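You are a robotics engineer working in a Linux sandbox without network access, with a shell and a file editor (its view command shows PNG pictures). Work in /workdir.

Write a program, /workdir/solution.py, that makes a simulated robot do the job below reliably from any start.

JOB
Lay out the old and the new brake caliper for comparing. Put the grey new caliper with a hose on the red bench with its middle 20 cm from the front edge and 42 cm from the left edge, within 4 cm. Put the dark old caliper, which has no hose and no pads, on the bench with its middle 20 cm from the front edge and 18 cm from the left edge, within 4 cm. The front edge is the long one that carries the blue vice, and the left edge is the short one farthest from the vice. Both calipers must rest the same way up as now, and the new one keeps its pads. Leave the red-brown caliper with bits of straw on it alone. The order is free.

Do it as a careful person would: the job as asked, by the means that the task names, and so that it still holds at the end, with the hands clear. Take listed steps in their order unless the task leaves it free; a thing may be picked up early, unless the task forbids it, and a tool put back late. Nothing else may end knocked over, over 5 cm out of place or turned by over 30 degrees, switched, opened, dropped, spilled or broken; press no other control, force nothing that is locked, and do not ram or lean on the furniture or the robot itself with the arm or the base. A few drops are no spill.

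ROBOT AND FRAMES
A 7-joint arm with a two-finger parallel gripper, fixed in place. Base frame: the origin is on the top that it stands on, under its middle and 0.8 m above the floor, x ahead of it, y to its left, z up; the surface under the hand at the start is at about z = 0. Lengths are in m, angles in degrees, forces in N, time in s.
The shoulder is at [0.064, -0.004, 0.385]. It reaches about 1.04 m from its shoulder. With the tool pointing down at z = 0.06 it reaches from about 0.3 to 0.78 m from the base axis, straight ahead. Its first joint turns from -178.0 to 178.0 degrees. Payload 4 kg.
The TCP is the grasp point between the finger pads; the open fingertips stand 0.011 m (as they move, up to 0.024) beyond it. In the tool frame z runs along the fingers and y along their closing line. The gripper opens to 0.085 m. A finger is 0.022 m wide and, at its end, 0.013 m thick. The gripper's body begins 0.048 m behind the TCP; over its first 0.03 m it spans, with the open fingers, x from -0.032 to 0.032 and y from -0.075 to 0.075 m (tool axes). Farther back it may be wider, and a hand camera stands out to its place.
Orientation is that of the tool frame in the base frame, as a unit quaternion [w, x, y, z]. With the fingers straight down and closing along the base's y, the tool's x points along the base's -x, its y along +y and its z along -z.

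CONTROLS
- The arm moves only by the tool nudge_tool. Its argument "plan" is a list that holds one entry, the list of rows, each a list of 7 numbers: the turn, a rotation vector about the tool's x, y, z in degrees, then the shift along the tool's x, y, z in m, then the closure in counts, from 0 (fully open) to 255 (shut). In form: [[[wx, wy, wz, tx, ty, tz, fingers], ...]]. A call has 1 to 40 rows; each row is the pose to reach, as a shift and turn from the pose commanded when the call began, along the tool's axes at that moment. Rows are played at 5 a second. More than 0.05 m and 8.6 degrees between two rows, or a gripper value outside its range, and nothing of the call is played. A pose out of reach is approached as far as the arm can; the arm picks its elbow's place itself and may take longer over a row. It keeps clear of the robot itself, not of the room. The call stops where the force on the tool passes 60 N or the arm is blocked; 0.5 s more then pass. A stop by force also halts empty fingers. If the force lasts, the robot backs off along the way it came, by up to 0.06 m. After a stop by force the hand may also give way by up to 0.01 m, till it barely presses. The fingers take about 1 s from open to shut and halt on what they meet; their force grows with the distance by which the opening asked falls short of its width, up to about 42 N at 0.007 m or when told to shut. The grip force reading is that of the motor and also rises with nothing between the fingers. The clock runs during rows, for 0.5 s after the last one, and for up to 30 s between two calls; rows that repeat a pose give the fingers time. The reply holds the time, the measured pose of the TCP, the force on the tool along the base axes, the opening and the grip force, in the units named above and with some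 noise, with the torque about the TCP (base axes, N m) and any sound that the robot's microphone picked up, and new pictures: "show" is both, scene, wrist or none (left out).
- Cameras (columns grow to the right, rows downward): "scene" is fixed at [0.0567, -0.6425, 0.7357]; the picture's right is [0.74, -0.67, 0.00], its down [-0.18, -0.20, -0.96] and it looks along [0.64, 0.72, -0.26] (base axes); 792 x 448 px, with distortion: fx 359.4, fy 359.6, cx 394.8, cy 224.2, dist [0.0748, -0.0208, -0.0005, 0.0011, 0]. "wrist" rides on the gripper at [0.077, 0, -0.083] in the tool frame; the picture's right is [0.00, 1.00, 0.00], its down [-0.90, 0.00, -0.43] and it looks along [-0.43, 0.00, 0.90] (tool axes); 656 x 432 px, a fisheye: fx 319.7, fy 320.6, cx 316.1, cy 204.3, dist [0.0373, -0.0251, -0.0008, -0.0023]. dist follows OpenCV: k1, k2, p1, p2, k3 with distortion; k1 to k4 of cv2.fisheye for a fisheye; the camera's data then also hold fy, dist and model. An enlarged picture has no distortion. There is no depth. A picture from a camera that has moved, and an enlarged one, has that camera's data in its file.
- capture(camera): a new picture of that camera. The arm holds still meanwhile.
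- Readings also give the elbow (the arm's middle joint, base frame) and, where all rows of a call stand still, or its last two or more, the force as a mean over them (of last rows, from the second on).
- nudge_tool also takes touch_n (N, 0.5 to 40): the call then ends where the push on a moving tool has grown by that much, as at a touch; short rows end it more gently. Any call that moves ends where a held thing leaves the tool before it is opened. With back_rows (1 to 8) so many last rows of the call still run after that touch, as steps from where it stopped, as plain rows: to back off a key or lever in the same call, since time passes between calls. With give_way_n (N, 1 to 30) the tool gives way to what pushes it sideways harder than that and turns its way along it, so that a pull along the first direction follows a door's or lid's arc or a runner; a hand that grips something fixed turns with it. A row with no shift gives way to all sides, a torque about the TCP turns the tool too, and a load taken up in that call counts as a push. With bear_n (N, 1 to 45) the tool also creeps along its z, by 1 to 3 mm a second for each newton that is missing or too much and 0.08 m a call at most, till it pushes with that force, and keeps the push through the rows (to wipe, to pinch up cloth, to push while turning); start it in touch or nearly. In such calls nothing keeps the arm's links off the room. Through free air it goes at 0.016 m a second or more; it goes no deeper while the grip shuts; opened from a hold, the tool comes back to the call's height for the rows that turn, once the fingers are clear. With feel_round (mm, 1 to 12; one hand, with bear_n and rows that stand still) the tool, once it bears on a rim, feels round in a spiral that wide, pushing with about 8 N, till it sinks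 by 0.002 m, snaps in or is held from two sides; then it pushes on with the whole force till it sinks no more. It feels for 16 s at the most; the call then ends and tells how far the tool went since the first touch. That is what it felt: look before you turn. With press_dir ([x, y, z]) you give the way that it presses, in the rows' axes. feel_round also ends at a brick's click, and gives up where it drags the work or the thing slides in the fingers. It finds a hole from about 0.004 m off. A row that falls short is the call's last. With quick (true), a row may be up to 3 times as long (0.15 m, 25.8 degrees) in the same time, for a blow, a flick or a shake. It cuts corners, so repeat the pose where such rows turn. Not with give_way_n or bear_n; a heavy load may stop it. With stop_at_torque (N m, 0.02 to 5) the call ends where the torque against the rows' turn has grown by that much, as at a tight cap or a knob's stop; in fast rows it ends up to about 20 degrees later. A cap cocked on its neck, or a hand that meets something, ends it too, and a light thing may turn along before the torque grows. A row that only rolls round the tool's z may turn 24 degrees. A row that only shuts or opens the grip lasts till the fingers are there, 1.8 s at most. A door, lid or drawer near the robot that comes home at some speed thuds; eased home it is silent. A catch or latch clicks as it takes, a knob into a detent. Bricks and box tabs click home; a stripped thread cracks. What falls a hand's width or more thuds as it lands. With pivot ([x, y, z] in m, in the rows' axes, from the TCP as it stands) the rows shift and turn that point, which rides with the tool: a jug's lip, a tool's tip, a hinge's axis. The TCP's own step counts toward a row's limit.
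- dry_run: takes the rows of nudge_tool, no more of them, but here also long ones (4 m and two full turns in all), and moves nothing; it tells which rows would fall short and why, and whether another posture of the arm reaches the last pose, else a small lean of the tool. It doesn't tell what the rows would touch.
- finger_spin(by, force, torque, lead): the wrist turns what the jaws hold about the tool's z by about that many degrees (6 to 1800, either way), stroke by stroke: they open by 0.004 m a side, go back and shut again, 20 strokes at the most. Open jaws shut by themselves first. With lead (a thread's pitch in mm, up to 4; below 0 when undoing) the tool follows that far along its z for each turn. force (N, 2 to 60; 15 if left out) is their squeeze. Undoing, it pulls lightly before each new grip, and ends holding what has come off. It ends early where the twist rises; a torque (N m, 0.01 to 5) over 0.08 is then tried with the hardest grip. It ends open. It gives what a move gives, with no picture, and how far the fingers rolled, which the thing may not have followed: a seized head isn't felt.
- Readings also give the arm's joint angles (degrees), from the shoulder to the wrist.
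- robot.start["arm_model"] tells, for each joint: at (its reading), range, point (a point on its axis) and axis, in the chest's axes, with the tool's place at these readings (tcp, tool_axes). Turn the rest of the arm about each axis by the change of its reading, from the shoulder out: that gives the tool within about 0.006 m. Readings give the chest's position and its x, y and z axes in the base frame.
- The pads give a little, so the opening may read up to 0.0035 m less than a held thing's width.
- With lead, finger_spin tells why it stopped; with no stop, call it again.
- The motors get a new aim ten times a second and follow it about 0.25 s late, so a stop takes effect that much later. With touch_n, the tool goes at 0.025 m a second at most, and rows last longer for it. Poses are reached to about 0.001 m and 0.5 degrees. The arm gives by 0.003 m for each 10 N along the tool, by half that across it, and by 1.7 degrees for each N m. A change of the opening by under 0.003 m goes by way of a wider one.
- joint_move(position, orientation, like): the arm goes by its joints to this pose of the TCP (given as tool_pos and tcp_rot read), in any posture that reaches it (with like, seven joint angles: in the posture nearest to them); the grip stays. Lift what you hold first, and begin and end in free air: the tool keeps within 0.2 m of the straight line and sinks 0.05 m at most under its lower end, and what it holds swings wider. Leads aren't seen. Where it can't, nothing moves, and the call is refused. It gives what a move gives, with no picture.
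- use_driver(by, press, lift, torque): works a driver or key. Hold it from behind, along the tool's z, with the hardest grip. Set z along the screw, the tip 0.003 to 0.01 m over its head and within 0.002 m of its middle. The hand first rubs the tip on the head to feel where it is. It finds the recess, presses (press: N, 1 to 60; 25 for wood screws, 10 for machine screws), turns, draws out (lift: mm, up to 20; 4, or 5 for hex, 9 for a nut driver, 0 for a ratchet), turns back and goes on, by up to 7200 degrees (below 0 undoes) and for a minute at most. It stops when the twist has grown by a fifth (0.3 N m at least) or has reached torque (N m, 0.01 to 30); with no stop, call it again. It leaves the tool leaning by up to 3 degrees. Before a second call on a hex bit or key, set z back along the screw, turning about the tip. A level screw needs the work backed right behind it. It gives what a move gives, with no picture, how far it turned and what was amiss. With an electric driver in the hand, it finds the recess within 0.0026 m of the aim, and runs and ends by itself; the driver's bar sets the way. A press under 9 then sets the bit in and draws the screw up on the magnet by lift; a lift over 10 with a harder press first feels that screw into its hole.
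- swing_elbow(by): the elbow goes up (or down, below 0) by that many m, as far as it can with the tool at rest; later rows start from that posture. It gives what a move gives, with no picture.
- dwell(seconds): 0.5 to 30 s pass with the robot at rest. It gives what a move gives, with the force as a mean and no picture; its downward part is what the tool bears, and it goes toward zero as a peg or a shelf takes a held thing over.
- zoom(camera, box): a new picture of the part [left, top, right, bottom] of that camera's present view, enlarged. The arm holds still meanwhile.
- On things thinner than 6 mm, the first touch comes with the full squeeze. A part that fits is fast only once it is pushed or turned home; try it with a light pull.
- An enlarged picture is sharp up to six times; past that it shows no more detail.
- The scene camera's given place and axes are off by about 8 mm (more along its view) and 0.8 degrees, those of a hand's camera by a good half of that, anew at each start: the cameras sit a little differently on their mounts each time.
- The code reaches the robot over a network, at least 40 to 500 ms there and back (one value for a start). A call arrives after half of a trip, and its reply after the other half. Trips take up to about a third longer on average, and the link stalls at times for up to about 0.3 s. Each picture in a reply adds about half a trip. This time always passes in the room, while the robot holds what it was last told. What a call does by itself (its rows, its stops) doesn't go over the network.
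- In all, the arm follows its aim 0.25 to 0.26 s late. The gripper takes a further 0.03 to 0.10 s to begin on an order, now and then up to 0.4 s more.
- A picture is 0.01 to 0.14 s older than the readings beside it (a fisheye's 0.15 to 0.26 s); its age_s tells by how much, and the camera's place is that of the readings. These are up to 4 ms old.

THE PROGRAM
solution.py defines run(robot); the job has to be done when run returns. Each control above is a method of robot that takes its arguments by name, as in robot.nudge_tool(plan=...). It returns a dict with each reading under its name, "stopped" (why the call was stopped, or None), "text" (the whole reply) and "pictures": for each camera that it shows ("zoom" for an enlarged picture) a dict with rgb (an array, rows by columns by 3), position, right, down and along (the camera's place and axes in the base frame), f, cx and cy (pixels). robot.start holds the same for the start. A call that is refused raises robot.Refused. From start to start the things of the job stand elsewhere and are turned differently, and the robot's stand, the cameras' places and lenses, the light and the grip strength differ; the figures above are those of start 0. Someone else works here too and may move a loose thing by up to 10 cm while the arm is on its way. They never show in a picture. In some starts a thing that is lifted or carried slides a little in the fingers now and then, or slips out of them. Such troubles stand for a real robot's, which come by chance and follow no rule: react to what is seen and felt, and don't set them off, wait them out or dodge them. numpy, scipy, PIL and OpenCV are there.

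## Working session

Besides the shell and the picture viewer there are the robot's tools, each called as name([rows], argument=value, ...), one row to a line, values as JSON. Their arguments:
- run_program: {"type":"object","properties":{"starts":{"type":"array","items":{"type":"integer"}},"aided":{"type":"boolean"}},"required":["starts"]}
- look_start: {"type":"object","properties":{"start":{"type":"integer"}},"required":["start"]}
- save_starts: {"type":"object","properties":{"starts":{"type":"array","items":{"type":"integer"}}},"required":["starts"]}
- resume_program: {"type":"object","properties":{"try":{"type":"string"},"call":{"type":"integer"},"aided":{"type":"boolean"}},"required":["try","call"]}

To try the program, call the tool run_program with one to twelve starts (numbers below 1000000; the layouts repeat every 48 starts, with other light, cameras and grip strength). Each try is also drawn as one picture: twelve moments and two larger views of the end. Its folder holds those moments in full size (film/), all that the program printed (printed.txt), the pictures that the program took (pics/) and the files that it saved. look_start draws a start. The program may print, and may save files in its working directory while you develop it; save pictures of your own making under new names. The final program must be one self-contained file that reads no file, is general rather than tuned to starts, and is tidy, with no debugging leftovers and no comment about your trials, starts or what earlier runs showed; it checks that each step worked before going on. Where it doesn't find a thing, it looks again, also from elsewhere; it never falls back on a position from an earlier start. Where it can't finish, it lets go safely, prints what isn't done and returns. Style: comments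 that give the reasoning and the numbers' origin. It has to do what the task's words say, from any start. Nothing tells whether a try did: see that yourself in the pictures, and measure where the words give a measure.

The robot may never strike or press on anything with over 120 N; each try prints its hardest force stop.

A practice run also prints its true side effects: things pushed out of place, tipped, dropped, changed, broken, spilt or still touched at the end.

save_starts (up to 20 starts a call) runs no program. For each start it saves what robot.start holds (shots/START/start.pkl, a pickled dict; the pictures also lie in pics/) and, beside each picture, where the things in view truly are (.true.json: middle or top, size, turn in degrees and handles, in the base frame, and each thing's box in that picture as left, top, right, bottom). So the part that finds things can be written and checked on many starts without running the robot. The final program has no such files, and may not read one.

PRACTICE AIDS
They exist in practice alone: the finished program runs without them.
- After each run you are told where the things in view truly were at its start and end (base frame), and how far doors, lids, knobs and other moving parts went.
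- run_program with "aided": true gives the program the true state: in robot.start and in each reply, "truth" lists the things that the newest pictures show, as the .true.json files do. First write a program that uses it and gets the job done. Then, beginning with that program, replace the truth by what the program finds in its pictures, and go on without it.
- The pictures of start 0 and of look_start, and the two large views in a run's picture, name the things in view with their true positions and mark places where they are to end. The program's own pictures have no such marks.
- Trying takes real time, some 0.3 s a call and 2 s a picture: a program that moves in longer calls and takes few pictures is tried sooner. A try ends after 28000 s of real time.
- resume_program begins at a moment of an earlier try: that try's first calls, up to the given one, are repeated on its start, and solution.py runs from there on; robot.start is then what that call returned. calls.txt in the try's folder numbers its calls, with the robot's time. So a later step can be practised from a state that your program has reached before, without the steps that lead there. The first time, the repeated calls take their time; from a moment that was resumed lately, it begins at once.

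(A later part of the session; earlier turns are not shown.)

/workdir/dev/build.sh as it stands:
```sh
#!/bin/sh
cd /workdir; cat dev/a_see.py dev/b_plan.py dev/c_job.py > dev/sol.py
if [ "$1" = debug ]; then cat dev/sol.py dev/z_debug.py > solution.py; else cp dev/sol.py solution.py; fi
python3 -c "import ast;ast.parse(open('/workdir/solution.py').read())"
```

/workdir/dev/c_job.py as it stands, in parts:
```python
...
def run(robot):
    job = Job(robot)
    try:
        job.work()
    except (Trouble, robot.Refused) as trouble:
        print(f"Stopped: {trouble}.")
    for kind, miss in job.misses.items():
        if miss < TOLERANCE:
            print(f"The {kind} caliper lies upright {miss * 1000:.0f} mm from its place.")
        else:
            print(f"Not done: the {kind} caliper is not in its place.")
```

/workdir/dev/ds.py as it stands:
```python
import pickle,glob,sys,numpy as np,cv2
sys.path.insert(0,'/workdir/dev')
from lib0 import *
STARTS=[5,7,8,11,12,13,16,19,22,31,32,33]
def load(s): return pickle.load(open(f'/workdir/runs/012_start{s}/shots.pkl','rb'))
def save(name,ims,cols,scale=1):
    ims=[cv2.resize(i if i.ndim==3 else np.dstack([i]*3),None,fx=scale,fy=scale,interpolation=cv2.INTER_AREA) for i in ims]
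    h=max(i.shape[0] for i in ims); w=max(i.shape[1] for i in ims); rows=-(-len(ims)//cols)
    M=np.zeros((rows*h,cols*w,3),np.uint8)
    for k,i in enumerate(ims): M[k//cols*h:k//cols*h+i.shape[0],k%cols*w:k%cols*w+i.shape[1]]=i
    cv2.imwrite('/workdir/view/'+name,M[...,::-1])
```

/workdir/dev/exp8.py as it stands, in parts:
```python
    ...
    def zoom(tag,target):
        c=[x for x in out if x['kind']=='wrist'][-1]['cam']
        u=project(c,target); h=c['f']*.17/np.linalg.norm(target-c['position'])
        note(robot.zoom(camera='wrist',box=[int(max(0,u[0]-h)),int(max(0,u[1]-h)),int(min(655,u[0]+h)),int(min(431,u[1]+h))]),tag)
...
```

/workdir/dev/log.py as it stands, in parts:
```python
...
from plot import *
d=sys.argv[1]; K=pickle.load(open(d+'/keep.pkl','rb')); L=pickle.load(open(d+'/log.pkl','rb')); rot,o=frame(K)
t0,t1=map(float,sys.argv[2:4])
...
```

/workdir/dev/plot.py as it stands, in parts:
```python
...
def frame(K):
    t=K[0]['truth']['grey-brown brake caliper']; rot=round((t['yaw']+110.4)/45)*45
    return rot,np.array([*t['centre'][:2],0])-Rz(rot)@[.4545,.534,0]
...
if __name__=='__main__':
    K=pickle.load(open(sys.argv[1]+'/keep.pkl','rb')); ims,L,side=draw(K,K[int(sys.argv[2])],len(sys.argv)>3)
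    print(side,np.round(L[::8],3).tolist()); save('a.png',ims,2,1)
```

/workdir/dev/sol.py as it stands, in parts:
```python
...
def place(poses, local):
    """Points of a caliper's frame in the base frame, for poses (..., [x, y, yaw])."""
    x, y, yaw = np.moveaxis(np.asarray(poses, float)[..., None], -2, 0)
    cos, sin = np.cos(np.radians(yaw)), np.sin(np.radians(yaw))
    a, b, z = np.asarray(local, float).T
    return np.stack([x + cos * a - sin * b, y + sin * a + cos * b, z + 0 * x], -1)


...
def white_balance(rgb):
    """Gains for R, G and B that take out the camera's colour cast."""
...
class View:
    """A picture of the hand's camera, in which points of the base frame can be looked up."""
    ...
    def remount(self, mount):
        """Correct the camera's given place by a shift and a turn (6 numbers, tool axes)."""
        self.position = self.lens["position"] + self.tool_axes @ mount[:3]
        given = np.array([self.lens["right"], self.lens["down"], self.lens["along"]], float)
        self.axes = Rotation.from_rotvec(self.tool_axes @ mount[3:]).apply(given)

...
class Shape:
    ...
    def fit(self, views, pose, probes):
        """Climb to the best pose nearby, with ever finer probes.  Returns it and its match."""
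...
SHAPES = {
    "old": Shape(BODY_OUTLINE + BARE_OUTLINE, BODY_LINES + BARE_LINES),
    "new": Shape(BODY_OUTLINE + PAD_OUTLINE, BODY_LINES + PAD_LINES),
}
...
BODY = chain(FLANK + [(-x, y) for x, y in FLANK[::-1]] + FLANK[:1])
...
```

run_program(starts=[167,156,176,226,105])

```text
start 167: the program ran to its end; ended at 194 s after 92 calls; force stops 0; side effects: none; picture: runs/036_start167/film.png
truly, at the start (base frame, m): grey-brown brake caliper middle [0.454, 0.534, 0.036], turned -110.0 degrees; red workbench top top [0.23, -0.15, 0.0], turned -90.0 degrees; old dirty brake caliper middle [0.145, 0.57, 0.036], turned 30.0 degrees; old dirty brake caliper piston middle [0.145, 0.569, 0.037], slid to 0.0084 (shut 0.0, open 0.016); old dirty brake caliper bleed screw middle [0.128, 0.642, 0.039], turned to 0.0 degrees (shut 0.0, open 90.0)
truly, at the end (base frame, m): grey-brown brake caliper middle [0.053, 0.329, 0.036], turned -111.0 degrees; red workbench top top [0.23, -0.15, 0.0], turned -90.0 degrees; old dirty brake caliper middle [0.054, 0.57, 0.036], turned 31.0 degrees; brake hose middle [0.218, 0.354, 0.111], turned to -0.0 degrees (shut 0.0, open 50.0); brake hose middle [0.18, 0.324, 0.101], turned to 0.5 degrees (shut 0.0, open 50.0); brake hose middle [0.167, 0.32, 0.095], turned to -0.2 degrees (shut 0.0, open 50.0); brake hose middle [0.153, 0.317, 0.088], turned to 0.4 degrees (shut 0.0, open 50.0); brake hose middle [0.14, 0.314, 0.08], turned to -0.2 degrees (shut 0.0, open 50.0); brake hose middle [0.129, 0.308, 0.071], turned to 0.6 degrees (shut 0.0, open 50.0); clean new outer brake pad middle [-0.009, 0.353, 0.041], turned -111.0 degrees; clean new inner brake pad middle [0.035, 0.336, 0.041], turned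 -111.0 degrees; grey-brown brake caliper left sleeve middle [0.094, 0.365, 0.035], slid to -0.0 (shut 0.0, open 0.058); hose fitting middle [0.12, 0.301, 0.061], turned to 0.0 degrees (shut 0.0, open 10.0); old dirty brake caliper piston middle [0.054, 0.57, 0.037], slid to 0.0084 (shut 0.0, open 0.016); grey-brown brake caliper bleed screw middle [0.127, 0.324, 0.039], turned to 0.0 degrees (shut 0.0, open 90.0); grey-brown brake caliper right sleeve middle [0.059, 0.275, 0.035], slid to -0.0 (shut 0.0, open 0.058)
truly, parts that move: old dirty brake caliper piston slides from 0 (shut) to 16 (open) mm: 8.4 at the start, 8.4 to 8.4 on the way, 8.4 at the end; old dirty brake caliper bleed screw turns from 0 (shut) to 90 (open) degrees: 0 at the start, 0 to 0 on the way, 0 at the end; red clamp lever turns from 0 (shut) to 24 (open) degrees: 5.7 at the start, 5.7 to 5.7 on the way, 5.7 at the end; spray button slides from 0 (shut) to 3 (open) mm: -0 at the start, -0 to -0 on the way, -0 at the end; black clamp lever turns from 0 (shut) to 24 (open) degrees: -0 at the start, -0 to -0 on the way, -0 at the end; old dirty brake caliper right sleeve slides from 0 (shut) to 58 (open) mm: 0 at the start, 0 to 0 on the way, 0 at the end; old dirty brake caliper left sleeve slides from 0 (shut) to 58 (open) mm: 0 at the start, 0 to 0 on the way, 0 at the end; hose fitting turns from 0 (shut) to 10 (open) degrees: 0 at the start, 0 to 0 on the way, 0 at the end
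The old caliper lies upright 4 mm from its place.
The new caliper lies upright 3 mm from its place.

start 156: the program ran to its end; ended at 210 s after 88 calls; force stops 0; side effects: none; picture: runs/036_start156/film.png
truly, at the start (base frame, m): grey-brown brake caliper middle [0.663, 0.021, 0.036], turned -155.0 degrees; red workbench top top [0.021, -0.304, 0.0], turned -135.0 degrees; old dirty brake caliper middle [0.51, 0.267, 0.036], turned -138.0 degrees; red charger clamp middle [0.74, -0.099, 0.235], turned -20.0 degrees; red clamp lever middle [0.736, -0.098, 0.208], turned to 5.7 degrees (shut 0.0, open 24.0); spray button middle [0.717, 0.164, 0.214], slid to -0.0 (shut 0.0, open 0.003); brake hose middle [0.715, -0.05, 0.08], turned to -0.0 degrees (shut 0.0, open 50.0); brake hose middle [0.703, -0.047, 0.071], turned to 0.1 degrees (shut 0.0, open 50.0); brake hose middle [0.727, -0.057, 0.088], turned to 0.1 degrees (shut 0.0, open 50.0); hose fitting middle [0.691, -0.046, 0.061], turned to 0.0 degrees (shut 0.0, open 10.0); brake hose middle [0.739, -0.065, 0.095], turned to -0.0 degrees (shut 0.0, open 50.0); clean new inner brake pad middle [0.655, 0.038, 0.041], turned -155.0 degrees; brake hose middle [0.752, -0.071, 0.1], turned to 0.1 degrees (shut 0.0, open 50.0); black charger clamp middle [0.561, -0.071, 0.012], turned 11.0 degrees; clean new outer brake pad middle [0.636, 0.082, 0.041], turned -155.0 degrees; black clamp lever middle [0.565, -0.1, 0.012], turned to -0.0 degrees (shut 0.0, open 24.0)
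truly, at the end (base frame, m): grey-brown brake caliper middle [0.239, 0.163, 0.036], turned -81.0 degrees; red workbench top top [0.021, -0.304, 0.0], turned -135.0 degrees; old dirty brake caliper middle [0.408, 0.329, 0.036], turned -138.0 degrees; brake hose middle [0.369, 0.268, 0.111], turned to -0.0 degrees (shut 0.0, open 50.0); brake hose middle [0.351, 0.224, 0.101], turned to 0.5 degrees (shut 0.0, open 50.0); brake hose middle [0.342, 0.213, 0.095], turned to -0.2 degrees (shut 0.0, open 50.0); brake hose middle [0.331, 0.204, 0.088], turned to 0.5 degrees (shut 0.0, open 50.0); brake hose middle [0.322, 0.194, 0.08], turned to -0.1 degrees (shut 0.0, open 50.0); brake hose middle [0.316, 0.184, 0.071], turned to 0.6 degrees (shut 0.0, open 50.0); hose fitting middle [0.311, 0.173, 0.061], turned to 0.0 degrees (shut 0.0, open 10.0); grey-brown brake caliper bleed screw middle [0.306, 0.197, 0.039], turned to 0.0 degrees (shut 0.0, open 90.0); grey-brown brake caliper left sleeve middle [0.256, 0.216, 0.035], slid to -0.0 (shut 0.0, open 0.058); old dirty brake caliper bleed screw middle [0.439, 0.261, 0.039], turned to 0.0 degrees (shut 0.0, open 90.0); clean new inner brake pad middle [0.22, 0.16, 0.041], turned -81.0 degrees; old dirty brake caliper piston middle [0.407, 0.33, 0.037], slid to 0.0084 (shut 0.0, open 0.016); grey-brown brake caliper right sleeve middle [0.272, 0.119, 0.035], slid to -0.0 (shut 0.0, open 0.058)
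truly, parts that move: red clamp lever turns from 0 (shut) to 24 (open) degrees: 5.7 at the start, 5.7 to 5.7 on the way, 5.7 at the end; spray button slides from 0 (shut) to 3 (open) mm: -0 at the start, -0 to -0 on the way, -0 at the end; brake hose turns from 0 (shut) to 50 (open) degrees: -0 at the start, -0.1 to -0 on the way, -0.1 at the end; brake hose turns from 0 (shut) to 50 (open) degrees: 0.1 at the start, 0.1 to 0.3 on the way, 0.3 at the end; brake hose turns from 0 (shut) to 50 (open) degrees: 0.1 at the start, 0.1 to 0.1 on the way, 0.1 at the end; hose fitting turns from 0 (shut) to 10 (open) degrees: 0 at the start, 0 to 0 on the way, 0 at the end; brake hose turns from 0 (shut) to 50 (open) degrees: -0 at the start, -0 to -0 on the way, -0 at the end; brake hose turns from 0 (shut) to 50 (open) degrees: 0.1 at the start, 0.1 to 0.2 on the way, 0.2 at the end
The old caliper lies upright 4 mm from its place.
The new caliper lies upright 7 mm from its place.

start 176: the program ran to its end; ended at 205 s after 96 calls; force stops 0; side effects: none; picture: runs/036_start176/film.png
truly, at the start (base frame, m): grey-brown brake caliper middle [0.056, -0.699, 0.036], turned 115.0 degrees; red workbench top top [-0.269, -0.057, 0.0], turned 135.0 degrees; old dirty brake caliper middle [0.32, -0.502, 0.036], turned 39.0 degrees; old dirty brake caliper right sleeve middle [0.342, -0.451, 0.035], slid to 0.0 (shut 0.0, open 0.058); old dirty brake caliper bleed screw middle [0.293, -0.432, 0.039], turned to 0.0 degrees (shut 0.0, open 90.0); old dirty brake caliper piston middle [0.321, -0.502, 0.037], slid to 0.0084 (shut 0.0, open 0.016)
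truly, at the end (base frame, m): grey-brown brake caliper middle [0.197, -0.277, 0.036], turned 128.0 degrees; red workbench top top [-0.269, -0.057, 0.0], turned 135.0 degrees; old dirty brake caliper middle [0.367, -0.442, 0.036], turned 36.0 degrees; brake hose middle [0.134, -0.432, 0.111], turned to -0.0 degrees (shut 0.0, open 50.0); brake hose middle [0.128, -0.384, 0.101], turned to 0.5 degrees (shut 0.0, open 50.0); brake hose middle [0.131, -0.37, 0.095], turned to -0.2 degrees (shut 0.0, open 50.0); brake hose middle [0.135, -0.357, 0.088], turned to 0.5 degrees (shut 0.0, open 50.0); brake hose middle [0.139, -0.344, 0.08], turned to -0.1 degrees (shut 0.0, open 50.0); brake hose middle [0.14, -0.332, 0.071], turned to 0.6 degrees (shut 0.0, open 50.0); old dirty brake caliper bleed screw middle [0.343, -0.371, 0.039], turned to 0.0 degrees (shut 0.0, open 90.0); hose fitting middle [0.138, -0.32, 0.061], turned to 0.0 degrees (shut 0.0, open 10.0); grey-brown brake caliper left sleeve middle [0.207, -0.331, 0.035], slid to -0.0 (shut 0.0, open 0.058); clean new inner brake pad middle [0.212, -0.265, 0.041], turned 128.0 degrees; clean new outer brake pad middle [0.249, -0.236, 0.041], turned 128.0 degrees; grey-brown brake caliper bleed screw middle [0.154, -0.339, 0.039], turned to 0.0 degrees (shut 0.0, open 90.0); old dirty brake caliper piston middle [0.367, -0.442, 0.037], slid to 0.0084 (shut 0.0, open 0.016)
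truly, parts that move: old dirty brake caliper right sleeve slides from 0 (shut) to 58 (open) mm: 0 at the start, 0 to 0 on the way, -0 at the end; old dirty brake caliper bleed screw turns from 0 (shut) to 90 (open) degrees: 0 at the start, 0 to 0 on the way, 0 at the end; old dirty brake caliper piston slides from 0 (shut) to 16 (open) mm: 8.4 at the start, 8.4 to 8.4 on the way, 8.4 at the end; spray button slides from 0 (shut) to 3 (open) mm: -0 at the start, -0 to -0 on the way, -0 at the end; red clamp lever turns from 0 (shut) to 24 (open) degrees: 5.7 at the start, 5.7 to 5.7 on the way, 5.7 at the end; old dirty brake caliper left sleeve slides from 0 (shut) to 58 (open) mm: 0 at the start, 0 to 0 on the way, 0 at the end; hose fitting turns from 0 (shut) to 10 (open) degrees: 0 at the start, 0 to 0 on the way, 0 at the end; brake hose turns from 0 (shut) to 50 (open) degrees: 0.1 at the start, 0.1 to 0.1 on the way, 0.1 at the end
The old caliper lies upright 4 mm from its place.
The new caliper lies upright 7 mm from its place.

start 226: the program ran to its end; ended at 247 s after 94 calls; force stops 0; side effects: none; picture: runs/036_start226/film.png
truly, at the start (base frame, m): grey-brown brake caliper middle [0.455, 0.534, 0.036], turned -111.0 degrees; red workbench top top [0.23, -0.15, 0.0], turned -90.0 degrees; old dirty brake caliper middle [0.156, 0.592, 0.036], turned 101.0 degrees; red charger clamp middle [0.593, 0.502, 0.235], turned 25.0 degrees; red clamp lever middle [0.59, 0.501, 0.208], turned to 5.7 degrees (shut 0.0, open 24.0); car battery middle [0.535, 0.135, 0.096], turned -90.0 degrees; black clamp lever middle [0.47, 0.379, 0.012], turned to -0.0 degrees (shut 0.0, open 24.0); black charger clamp middle [0.447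, 0.396, 0.012], turned 56.0 degrees; brake hose middle [0.569, 0.526, 0.095], turned to -0.0 degrees (shut 0.0, open 50.0); brake hose middle [0.555, 0.523, 0.088], turned to 0.1 degrees (shut 0.0, open 50.0); red clamp lead middle [0.439, 0.334, -0.009]; brake hose middle [0.582, 0.531, 0.1], turned to 0.1 degrees (shut 0.0, open 50.0); brake hose middle [0.542, 0.52, 0.08], turned to -0.0 degrees (shut 0.0, open 50.0); brake hose middle [0.531, 0.514, 0.071], turned to 0.1 degrees (shut 0.0, open 50.0); hose fitting middle [0.522, 0.506, 0.061], turned to 0.0 degrees (shut 0.0, open 10.0); brake hose middle [0.619, 0.562, 0.109], turned to -0.0 degrees (shut 0.0, open 50.0)
truly, at the end (base frame, m): grey-brown brake caliper middle [0.054, 0.329, 0.036], turned -111.0 degrees; red workbench top top [0.23, -0.15, 0.0], turned -90.0 degrees; old dirty brake caliper middle [0.054, 0.573, 0.036], turned 168.0 degrees; brake hose middle [0.219, 0.354, 0.111], turned to -0.0 degrees (shut 0.0, open 50.0); brake hose middle [0.182, 0.324, 0.101], turned to 0.5 degrees (shut 0.0, open 50.0); brake hose middle [0.168, 0.32, 0.095], turned to -0.2 degrees (shut 0.0, open 50.0); brake hose middle [0.154, 0.317, 0.088], turned to 0.5 degrees (shut 0.0, open 50.0); brake hose middle [0.141, 0.314, 0.08], turned to -0.2 degrees (shut 0.0, open 50.0); old dirty brake caliper bleed screw middle [0.017, 0.508, 0.039], turned to 0.0 degrees (shut 0.0, open 90.0); brake hose middle [0.13, 0.308, 0.071], turned to 0.6 degrees (shut 0.0, open 50.0); clean new outer brake pad middle [-0.008, 0.353, 0.041], turned -111.0 degrees; clean new inner brake pad middle [0.036, 0.336, 0.041], turned -111.0 degrees; grey-brown brake caliper left sleeve middle [0.095, 0.366, 0.035], slid to -0.0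 (shut 0.0, open 0.058); hose fitting middle [0.121, 0.301, 0.061], turned to 0.0 degrees (shut 0.0, open 10.0); old dirty brake caliper piston middle [0.054, 0.574, 0.037], slid to 0.0084 (shut 0.0, open 0.016); grey-brown brake caliper bleed screw middle [0.129, 0.324, 0.039], turned to -0.0 degrees (shut 0.0, open 90.0)
truly, parts that move: red clamp lever turns from 0 (shut) to 24 (open) degrees: 5.7 at the start, 5.7 to 5.7 on the way, 5.7 at the end; black clamp lever turns from 0 (shut) to 24 (open) degrees: -0 at the start, -0 to -0 on the way, -0 at the end; brake hose turns from 0 (shut) to 50 (open) degrees: -0 at the start, -0 to -0 on the way, -0 at the end; brake hose turns from 0 (shut) to 50 (open) degrees: 0.1 at the start, 0.1 to 0.1 on the way, 0.1 at the end; brake hose turns from 0 (shut) to 50 (open) degrees: 0.1 at the start, 0.1 to 0.2 on the way, 0.2 at the end; brake hose turns from 0 (shut) to 50 (open) degrees: -0 at the start, -0 to -0 on the way, -0 at the end; brake hose turns from 0 (shut) to 50 (open) degrees: 0.1 at the start, 0.1 to 0.2 on the way, 0.2 at the end; hose fitting turns from 0 (shut) to 10 (open) degrees: 0 at the start, 0 to 0 on the way, 0 at the end
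The old caliper lies upright 4 mm from its place.
The new caliper lies upright 3 mm from its place.

start 105: the program ran to its end; ended at 249 s after 119 calls; force stops 0; side effects: none; picture: runs/036_start105/film.png
truly, at the start (base frame, m): grey-brown brake caliper middle [0.455, 0.534, 0.036], turned -111.0 degrees; red workbench top top [0.23, -0.15, 0.0], turned -90.0 degrees; old dirty brake caliper middle [0.158, 0.576, 0.036], turned 4.0 degrees; spray button middle [0.391, 0.673, 0.214], slid to -0.0 (shut 0.0, open 0.003); clean new outer brake pad middle [0.392, 0.557, 0.041], turned -111.0 degrees; clean new inner brake pad middle [0.437, 0.541, 0.041], turned -111.0 degrees; old dirty brake caliper piston middle [0.158, 0.575, 0.037], slid to 0.0084 (shut 0.0, open 0.016); black charger clamp middle [0.447, 0.396, 0.012], turned 56.0 degrees; old dirty brake caliper right sleeve middle [0.205, 0.605, 0.035], slid to 0.0 (shut 0.0, open 0.058); red charger clamp middle [0.593, 0.502, 0.235], turned 25.0 degrees; black clamp lever middle [0.47, 0.379, 0.012], turned to -0.0 degrees (shut 0.0, open 24.0); red clamp lever middle [0.59, 0.501, 0.208], turned to 5.7 degrees (shut 0.0, open 24.0); brake cleaner can middle [0.391, 0.673, 0.103], turned -160.0 degrees; hose fitting middle [0.522, 0.506, 0.061], turned to 0.0 degrees (shut 0.0, open 10.0); red clamp lead middle [0.439, 0.334, -0.009]; brake hose middle [0.531, 0.514, 0.071], turned to 0.1 degrees (shut 0.0, open 50.0)
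truly, at the end (base frame, m): grey-brown brake caliper middle [0.062, 0.338, 0.036], turned -111.0 degrees; red workbench top top [0.23, -0.15, 0.0], turned -90.0 degrees; old dirty brake caliper middle [0.047, 0.571, 0.036], turned -69.0 degrees; brake hose middle [0.19, 0.334, 0.101], turned to 0.5 degrees (shut 0.0, open 50.0); brake hose middle [0.227, 0.363, 0.111], turned to -0.0 degrees (shut 0.0, open 50.0); brake hose middle [0.176, 0.329, 0.095], turned to -0.2 degrees (shut 0.0, open 50.0); brake hose middle [0.162, 0.326, 0.088], turned to 0.5 degrees (shut 0.0, open 50.0); brake hose middle [0.149, 0.323, 0.08], turned to -0.2 degrees (shut 0.0, open 50.0); brake hose middle [0.139, 0.317, 0.071], turned to 0.7 degrees (shut 0.0, open 50.0); clean new outer brake pad middle [0.0, 0.361, 0.041], turned -111.0 degrees; clean new inner brake pad middle [0.044, 0.345, 0.041], turned -111.0 degrees; grey-brown brake caliper left sleeve middle [0.103, 0.374, 0.035], slid to -0.0 (shut 0.0, open 0.058); hose fitting middle [0.129, 0.31, 0.061], turned to 0.0 degrees (shut 0.0, open 10.0); old dirty brake caliper piston middle [0.046, 0.571, 0.037], slid to 0.0084 (shut 0.0, open 0.016); old dirty brake caliper bleed screw middle [0.121, 0.575, 0.039], turned to 0.0 degrees (shut 0.0, open 90.0); grey-brown brake caliper bleed screw middle [0.137, 0.333, 0.039], turned to 0.0 degrees (shut 0.0, open 90.0)
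truly, parts that move: spray button slides from 0 (shut) to 3 (open) mm: -0 at the start, -0 to -0 on the way, -0 at the end; old dirty brake caliper piston slides from 0 (shut) to 16 (open) mm: 8.4 at the start, 8.4 to 8.4 on the way, 8.4 at the end; old dirty brake caliper right sleeve slides from 0 (shut) to 58 (open) mm: 0 at the start, 0 to 0 on the way, -0 at the end; black clamp lever turns from 0 (shut) to 24 (open) degrees: -0 at the start, -0 to -0 on the way, -0 at the end; red clamp lever turns from 0 (shut) to 24 (open) degrees: 5.7 at the start, 5.7 to 5.7 on the way, 5.7 at the end; hose fitting turns from 0 (shut) to 10 (open) degrees: 0 at the start, 0 to 0 on the way, 0 at the end; brake hose turns from 0 (shut) to 50 (open) degrees: 0.1 at the start, 0.1 to 0.1 on the way, 0.1 at the end; old dirty brake caliper bleed screw turns from 0 (shut) to 90 (open) degrees: 0 at the start, 0 to 0 on the way, 0 at the end
Looking again: sliding the new caliper ended early: stopped in row 6: the force on the tool changed by as much as was asked; the commanded pose now lies on the row's line, as far along as the tool got.
Looking again: sliding the new caliper ended early: stopped in row 4: the force on the tool changed by as much as was asked; the commanded pose now lies on the row's line, as far along as the tool got.
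The old caliper lies upright 4 mm from its place.
The new caliper lies upright 13 mm from its place.
```

```bash
cd /workdir; python3 - <<'EOF'
import sys,pickle,json,glob; sys.path.insert(0,'dev')
from plot import *
def edges(pose):
    p=place(np.array(pose),BODY); return 'x %.3f..%.3f y %.3f..%.3f'%(p[:,0].min(),p[:,0].max(),p[:,1].min(),p[:,1].max())
for d,t0 in (('runs/017_start33',201.9),('runs/035_start66',179.8)):
    K=pickle.load(open(d+'/keep.pkl','rb')); L=pickle.load(open(d+'/log.pkl','rb')); rot,o=frame(K)
    for held,t,p,q,F,T,w,j,seen in L:
        if abs(t-t0)<.05:
            c,y,_=seen[held]; c=(np.array(c)-o)@Rz(rot); print(d,c.round(3),y-rot,edges([c[0],c[1],y-rot]))
for d in ('runs/022_start25','runs/036_start105'):
    g=white_balance(cv2.imread(d+'/pics/000_wrist.png')[...,::-1])
    last=None
    for f in sorted(glob.glob(d+'/pics/*zoom.json')):
        j=json.load(open(f)); j={k:(np.array(v) if isinstance(v,list) else v) for k,v in j.items()}; j['rgb']=cv2.imread(f[:-4]+'png')[...,::-1]
        v=View(j,np.eye(3),np.zeros(6),g); c=j['position']+j['along']*(0.04-j['position'][2])/j['along'][2]
        if c[1]<0.45:
            pose,s=max((SHAPES['new'].fit([v],[c[0],c[1],y],(.008,.004,.002)) for y in (-120,-105,-90)),key=lambda r:r[1])
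            print(f[5:],pose.round(3),round(s,2),edges(pose))
EOF
python3 - <<'EOF'
import json
for t in json.load(open('/workdir/shots/1/pics/000_scene.true.json')):
    if 'bench' in t['name']: print(t)
EOF
```

```text
runs/017_start33 [0.152 0.357 0.036] -52.0 x 0.050..0.236 y 0.252..0.442
runs/035_start66 [0.128 0.345 0.036] -102.0 x 0.032..0.219 y 0.266..0.439
022_start25/pics/024_zoom.json [-4.90000e-02  4.53000e-01 -1.00364e+02] 0.05 x -0.145..0.041 y 0.374..0.547
022_start25/pics/115_zoom.json [-6.4000e-02  4.5100e-01 -8.7445e+01] 0.05 x -0.155..0.024 y 0.366..0.534
022_start25/pics/116_zoom.json [-7.3000e-02  4.5800e-01 -8.8615e+01] 0.05 x -0.162..0.015 y 0.373..0.541
022_start25/pics/122_zoom.json [   0.178    0.325 -122.181] 0.22 x 0.076..0.265 y 0.241..0.429
022_start25/pics/146_zoom.json [-6.2000e-02  4.5100e-01 -8.7112e+01] 0.04 x -0.153..0.026 y 0.365..0.533
022_start25/pics/147_zoom.json [-5.40000e-02  4.62000e-01 -1.18463e+02] 0.03 x -0.156..0.034 y 0.380..0.566
036_start105/pics/115_zoom.json [-7.5000e-02  4.5400e-01 -9.1177e+01] 0.14 x -0.164..0.013 y 0.371..0.539
036_start105/pics/116_zoom.json [-6.10000e-02  4.51000e-01 -1.05403e+02] 0.05 x -0.159..0.030 y 0.374..0.548
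036_start105/pics/124_zoom.json [  0.153   0.335 -86.503] 0.18 x 0.062..0.241 y 0.248..0.417
036_start105/pics/146_zoom.json [-7.6000e-02  4.5100e-01 -9.0067e+01] 0.12 x -0.164..0.011 y 0.368..0.534
036_start105/pics/147_zoom.json [-6.70000e-02  4.65000e-01 -1.15195e+02] 0.06 x -0.169..0.022 y 0.384..0.568Traceback (most recent call last):
  File "<stdin>", line 3, in <module>
TypeError: string indices must be integers, not 'str'
```

```bash
cd /workdir; python3 - <<'EOF'
import sys,pickle,json,glob; sys.path.insert(0,'dev')
from plot import *
np.set_printoptions(suppress=True)
def edges(pose):
    p=place(np.array(pose),BODY); return 'x %.3f..%.3f y %.3f..%.3f'%(p[:,0].min(),p[:,0].max(),p[:,1].min(),p[:,1].max())
for d in ('runs/022_start25','runs/036_start105'):
    g=white_balance(cv2.imread(d+'/pics/000_wrist.png')[...,::-1])
    for f in sorted(glob.glob(d+'/pics/1*zoom.json')):
        j=json.load(open(f)); j={k:(np.array(v) if isinstance(v,list) else v) for k,v in j.items()}; j['rgb']=cv2.imread(f[:-4]+'png')[...,::-1]
        v=View(j,np.eye(3),np.zeros(6),g); h,w=v.light.shape
        ray=j['along']+j['right']*(w/2-j['cx'])/j['f']+j['down']*(h/2-j['cy'])/j['f']; c=j['position']+ray*(0.04-j['position'][2])/ray[2]
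        if c[1]<0.45:
            pose,s=max((SHAPES['new'].fit([v],[c[0],c[1],y],(.008,.004,.002)) for y in (-120,-105,-90)),key=lambda r:r[1])
            print(f[5:],pose.round(3),round(s,2),edges(pose))
d=json.load(open('/workdir/shots/1/pics/000_scene.true.json')); print(str(d)[:600])
EOF
```

```text
022_start25/pics/116_zoom.json [   0.116    0.349 -106.473] 0.93 x 0.017..0.206 y 0.272..0.447
022_start25/pics/122_zoom.json [   0.113    0.349 -106.602] 0.93 x 0.014..0.203 y 0.273..0.447
022_start25/pics/147_zoom.json [   0.088    0.313 -115.896] 0.36 x -0.014..0.177 y 0.232..0.416
036_start105/pics/116_zoom.json [   0.094    0.324 -116.536] 0.33 x -0.008..0.183 y 0.243..0.427
036_start105/pics/124_zoom.json [   0.079    0.335 -111.011] 0.92 x -0.022..0.169 y 0.256..0.435
036_start105/pics/147_zoom.json [   0.052    0.341 -111.022] 0.92 x -0.049..0.142 y 0.261..0.441
{'time_s': 0.0, 'things': [{'name': 'grey-brown brake caliper', 'centre': [0.455, 0.534, 0.036], 'size': [0.151, 0.166, 0.073], 'yaw': -111.0, 'tilt': 0, 'foot_top_z': [0.0, 0.073], 'box': [285, 147, 347, 211]}, {'name': 'red workbench top', 'top': [0.23, -0.15, 0.0], 'size': [1.72, 0.72], 'yaw': -90.0}, {'name': 'old dirty brake caliper', 'centre': [0.15, 0.581, 0.036], 'size': [0.151, 0.166, 0.073], 'yaw': 124.0, 'tilt': 0, 'foot_top_z': [0.0, 0.073], 'box': [347, 227, 414, 282]}, {'name': 'old dirty brake caliper bleed screw', 'centre': [0.078, 0.56, 0.039], 'handles': [[0.077, 0.559, 0.039
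```

```bash
cd /workdir; sed -i 's/Not done: the {kind} caliper is not in its place\./Not done: the {kind} caliper has not been seen in its place./' dev/c_job.py; dev/build.sh; sed -n 1,92p solution.py; python3 - <<'EOF'
import ast,re
s=open('/workdir/solution.py').read(); t=ast.parse(s)
names=[n.name for n in ast.walk(t) if isinstance(n,(ast.FunctionDef,ast.ClassDef))]+[x.id for n in t.body if isinstance(n,ast.Assign) for x in ast.walk(n.targets[0]) if isinstance(x,ast.Name)]
print('used once only:',[n for n in set(names) if len(re.findall(r'\b'+n+r'\b',s))<2])
EOF
```

```text
"""Lay out the old and the new brake caliper on the red bench.

1. Survey the bench with the hand's camera, name its edges by the blue vice, and work out
   the two places.
2. Find a caliper by fitting a model of its edges.  Pads and colour tell the three apart.
3. Plan a way over bench that has been seen to be bare.
4. Hold the piston housing and slide the caliper along that way.  It is heavy and round
   for a grip of 42 N, so the bench is left to bear its weight.  That also keeps it the
   same way up, and the pads in it.
5. Look at both places, and go on until both calipers are seen there.

Lengths are in m, angles in degrees and forces in N, in the base frame unless noted.
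"""

from itertools import combinations, product

import cv2
import numpy as np
from scipy.optimize import least_squares
from scipy.spatial.transform import Rotation

# ---------------------------------------------------------------- the job
# Where the middles are to end, as (from the front edge, from the left edge).
GOALS = {"old": (0.20, 0.18), "new": (0.20, 0.42)}
TOLERANCE = 0.04
GOOD_ENOUGH = 0.015  # leaves over half of the tolerance for errors in seeing the edges
ROUNDS = 10          # two slides do the job; the rest allow for new holds and setbacks

# ---------------------------------------------------------------- the caliper
# Sizes are measured on enlarged pictures of the parts.  A caliper's frame has its
# origin on the bench under its middle, y from the claw to the piston housing, and z up.
# An edge is (x0, y0, x1, y1, lowest z, highest z) on the side x > 0; the other side is
# its mirror image.  Outlines run anticlockwise, so the bench shows to their right.
BODY_OUTLINE = [
    (0.000, -0.079, 0.022, -0.079, 0.008, 0.020),  # claw, between its prongs
    (0.033, -0.085, 0.050, -0.085, 0.022, 0.044),  # prong
    (0.063, -0.072, 0.073, -0.072, 0.033, 0.041),  # ear
    (0.061, -0.052, 0.061, -0.022, 0.014, 0.018),  # bridge
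    (0.063, -0.002, 0.063, 0.050, 0.031, 0.039),   # guide sleeve
    (0.057, 0.056, 0.041, 0.056, 0.034, 0.040),    # its end
]
BODY_LINES = [
    (0.000, 0.015, 0.012, 0.015, 0.072, 0.072),    # step from the collar to the housing
    (0.018, 0.015, 0.028, 0.015, 0.064, 0.064),
]
BARE_OUTLINE = [
    (0.073, -0.063, 0.064, -0.063, 0.036, 0.041),  # inner face of the ear
    (0.061, -0.020, 0.061, -0.010, 0.014, 0.018),  # bridge, where a pad would cover it
]
BARE_LINES = [
    (0.000, -0.019, 0.018, -0.019, 0.057, 0.057),  # piston
    (0.032, -0.063, 0.054, -0.063, 0.054, 0.054),  # inner face of the prong
]
PAD_OUTLINE = [
    (0.066, -0.016, 0.080, -0.016, 0.040, 0.049),  # tips of the backing plates
    (0.080, -0.011, 0.068, -0.011, 0.044, 0.052),
    (0.080, -0.057, 0.064, -0.057, 0.044, 0.052),
]
PAD_LINES = [
    (0.000, -0.028, 0.036, -0.028, 0.066, 0.066),  # the linings' edges at the gap for the disc
    (0.000, -0.045, 0.036, -0.045, 0.066, 0.066),
]
# Patches whose colours tell the grey caliper from the red-brown one.
HOUSING_TOP = np.array([(x, y, 0.066) for x in (-0.012, 0, 0.012) for y in (0.0, 0.008, 0.024, 0.032)])
LINING_TOPS = np.array([(x, y, 0.066) for x in (-0.03, -0.015, 0, 0.015, 0.03) for y in (-0.022, -0.053)])

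# ---------------------------------------------------------------- the hand
WIDE_OPEN = 0.0853  # the opening at 0 counts
PLAY = 0.076        # an opening that leaves 5 mm on each side of the housing
SURVEY = 0.44       # height of the TCP from which the camera takes in the bench's breadth
HOVER = 0.33        # the same for travelling: cans, batteries and clamps stay under it
LOW = 0.12          # the same with the fingertips 3 cm over a caliper
SLEEVES = 0.063     # the same with the fingertips on its guide sleeves
SEAT = 0.032        # a caliper's y at which the 22 mm wide fingers stand 5 mm behind its collar
BEARING = 16        # push on the sleeves that keeps the fingers from riding up the housing
TRAIL = 0.015       # by so much the hand trails its aim while it drags a caliper
AXIS = np.array([0.06, 0.0])  # of the first joint, as the arm's model gives it
REACH = (0.245, 0.72)         # from that axis with the tool pointing down: elbow shut, arm stretched
STAND = 0.225                 # from that axis to the farthest corner of the plate under the arm
MAX_TWIST = 150               # the last joint ends at 175 degrees

# ---------------------------------------------------------------- colours
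# Redness is (R - G) / (R + G).  The bench reads 0.25 to 0.5, in shade too; grey iron
# reads under 0.1, and the red-brown caliper lies between the two.
BENCH_RED = 0.2
GREY = np.array([0.97, 1.0, 1.2])  # R : G : B of the fingers, floor and walls, for which those figures hold


class Trouble(Exception):
    """A step did not work out."""


used once only: []
```

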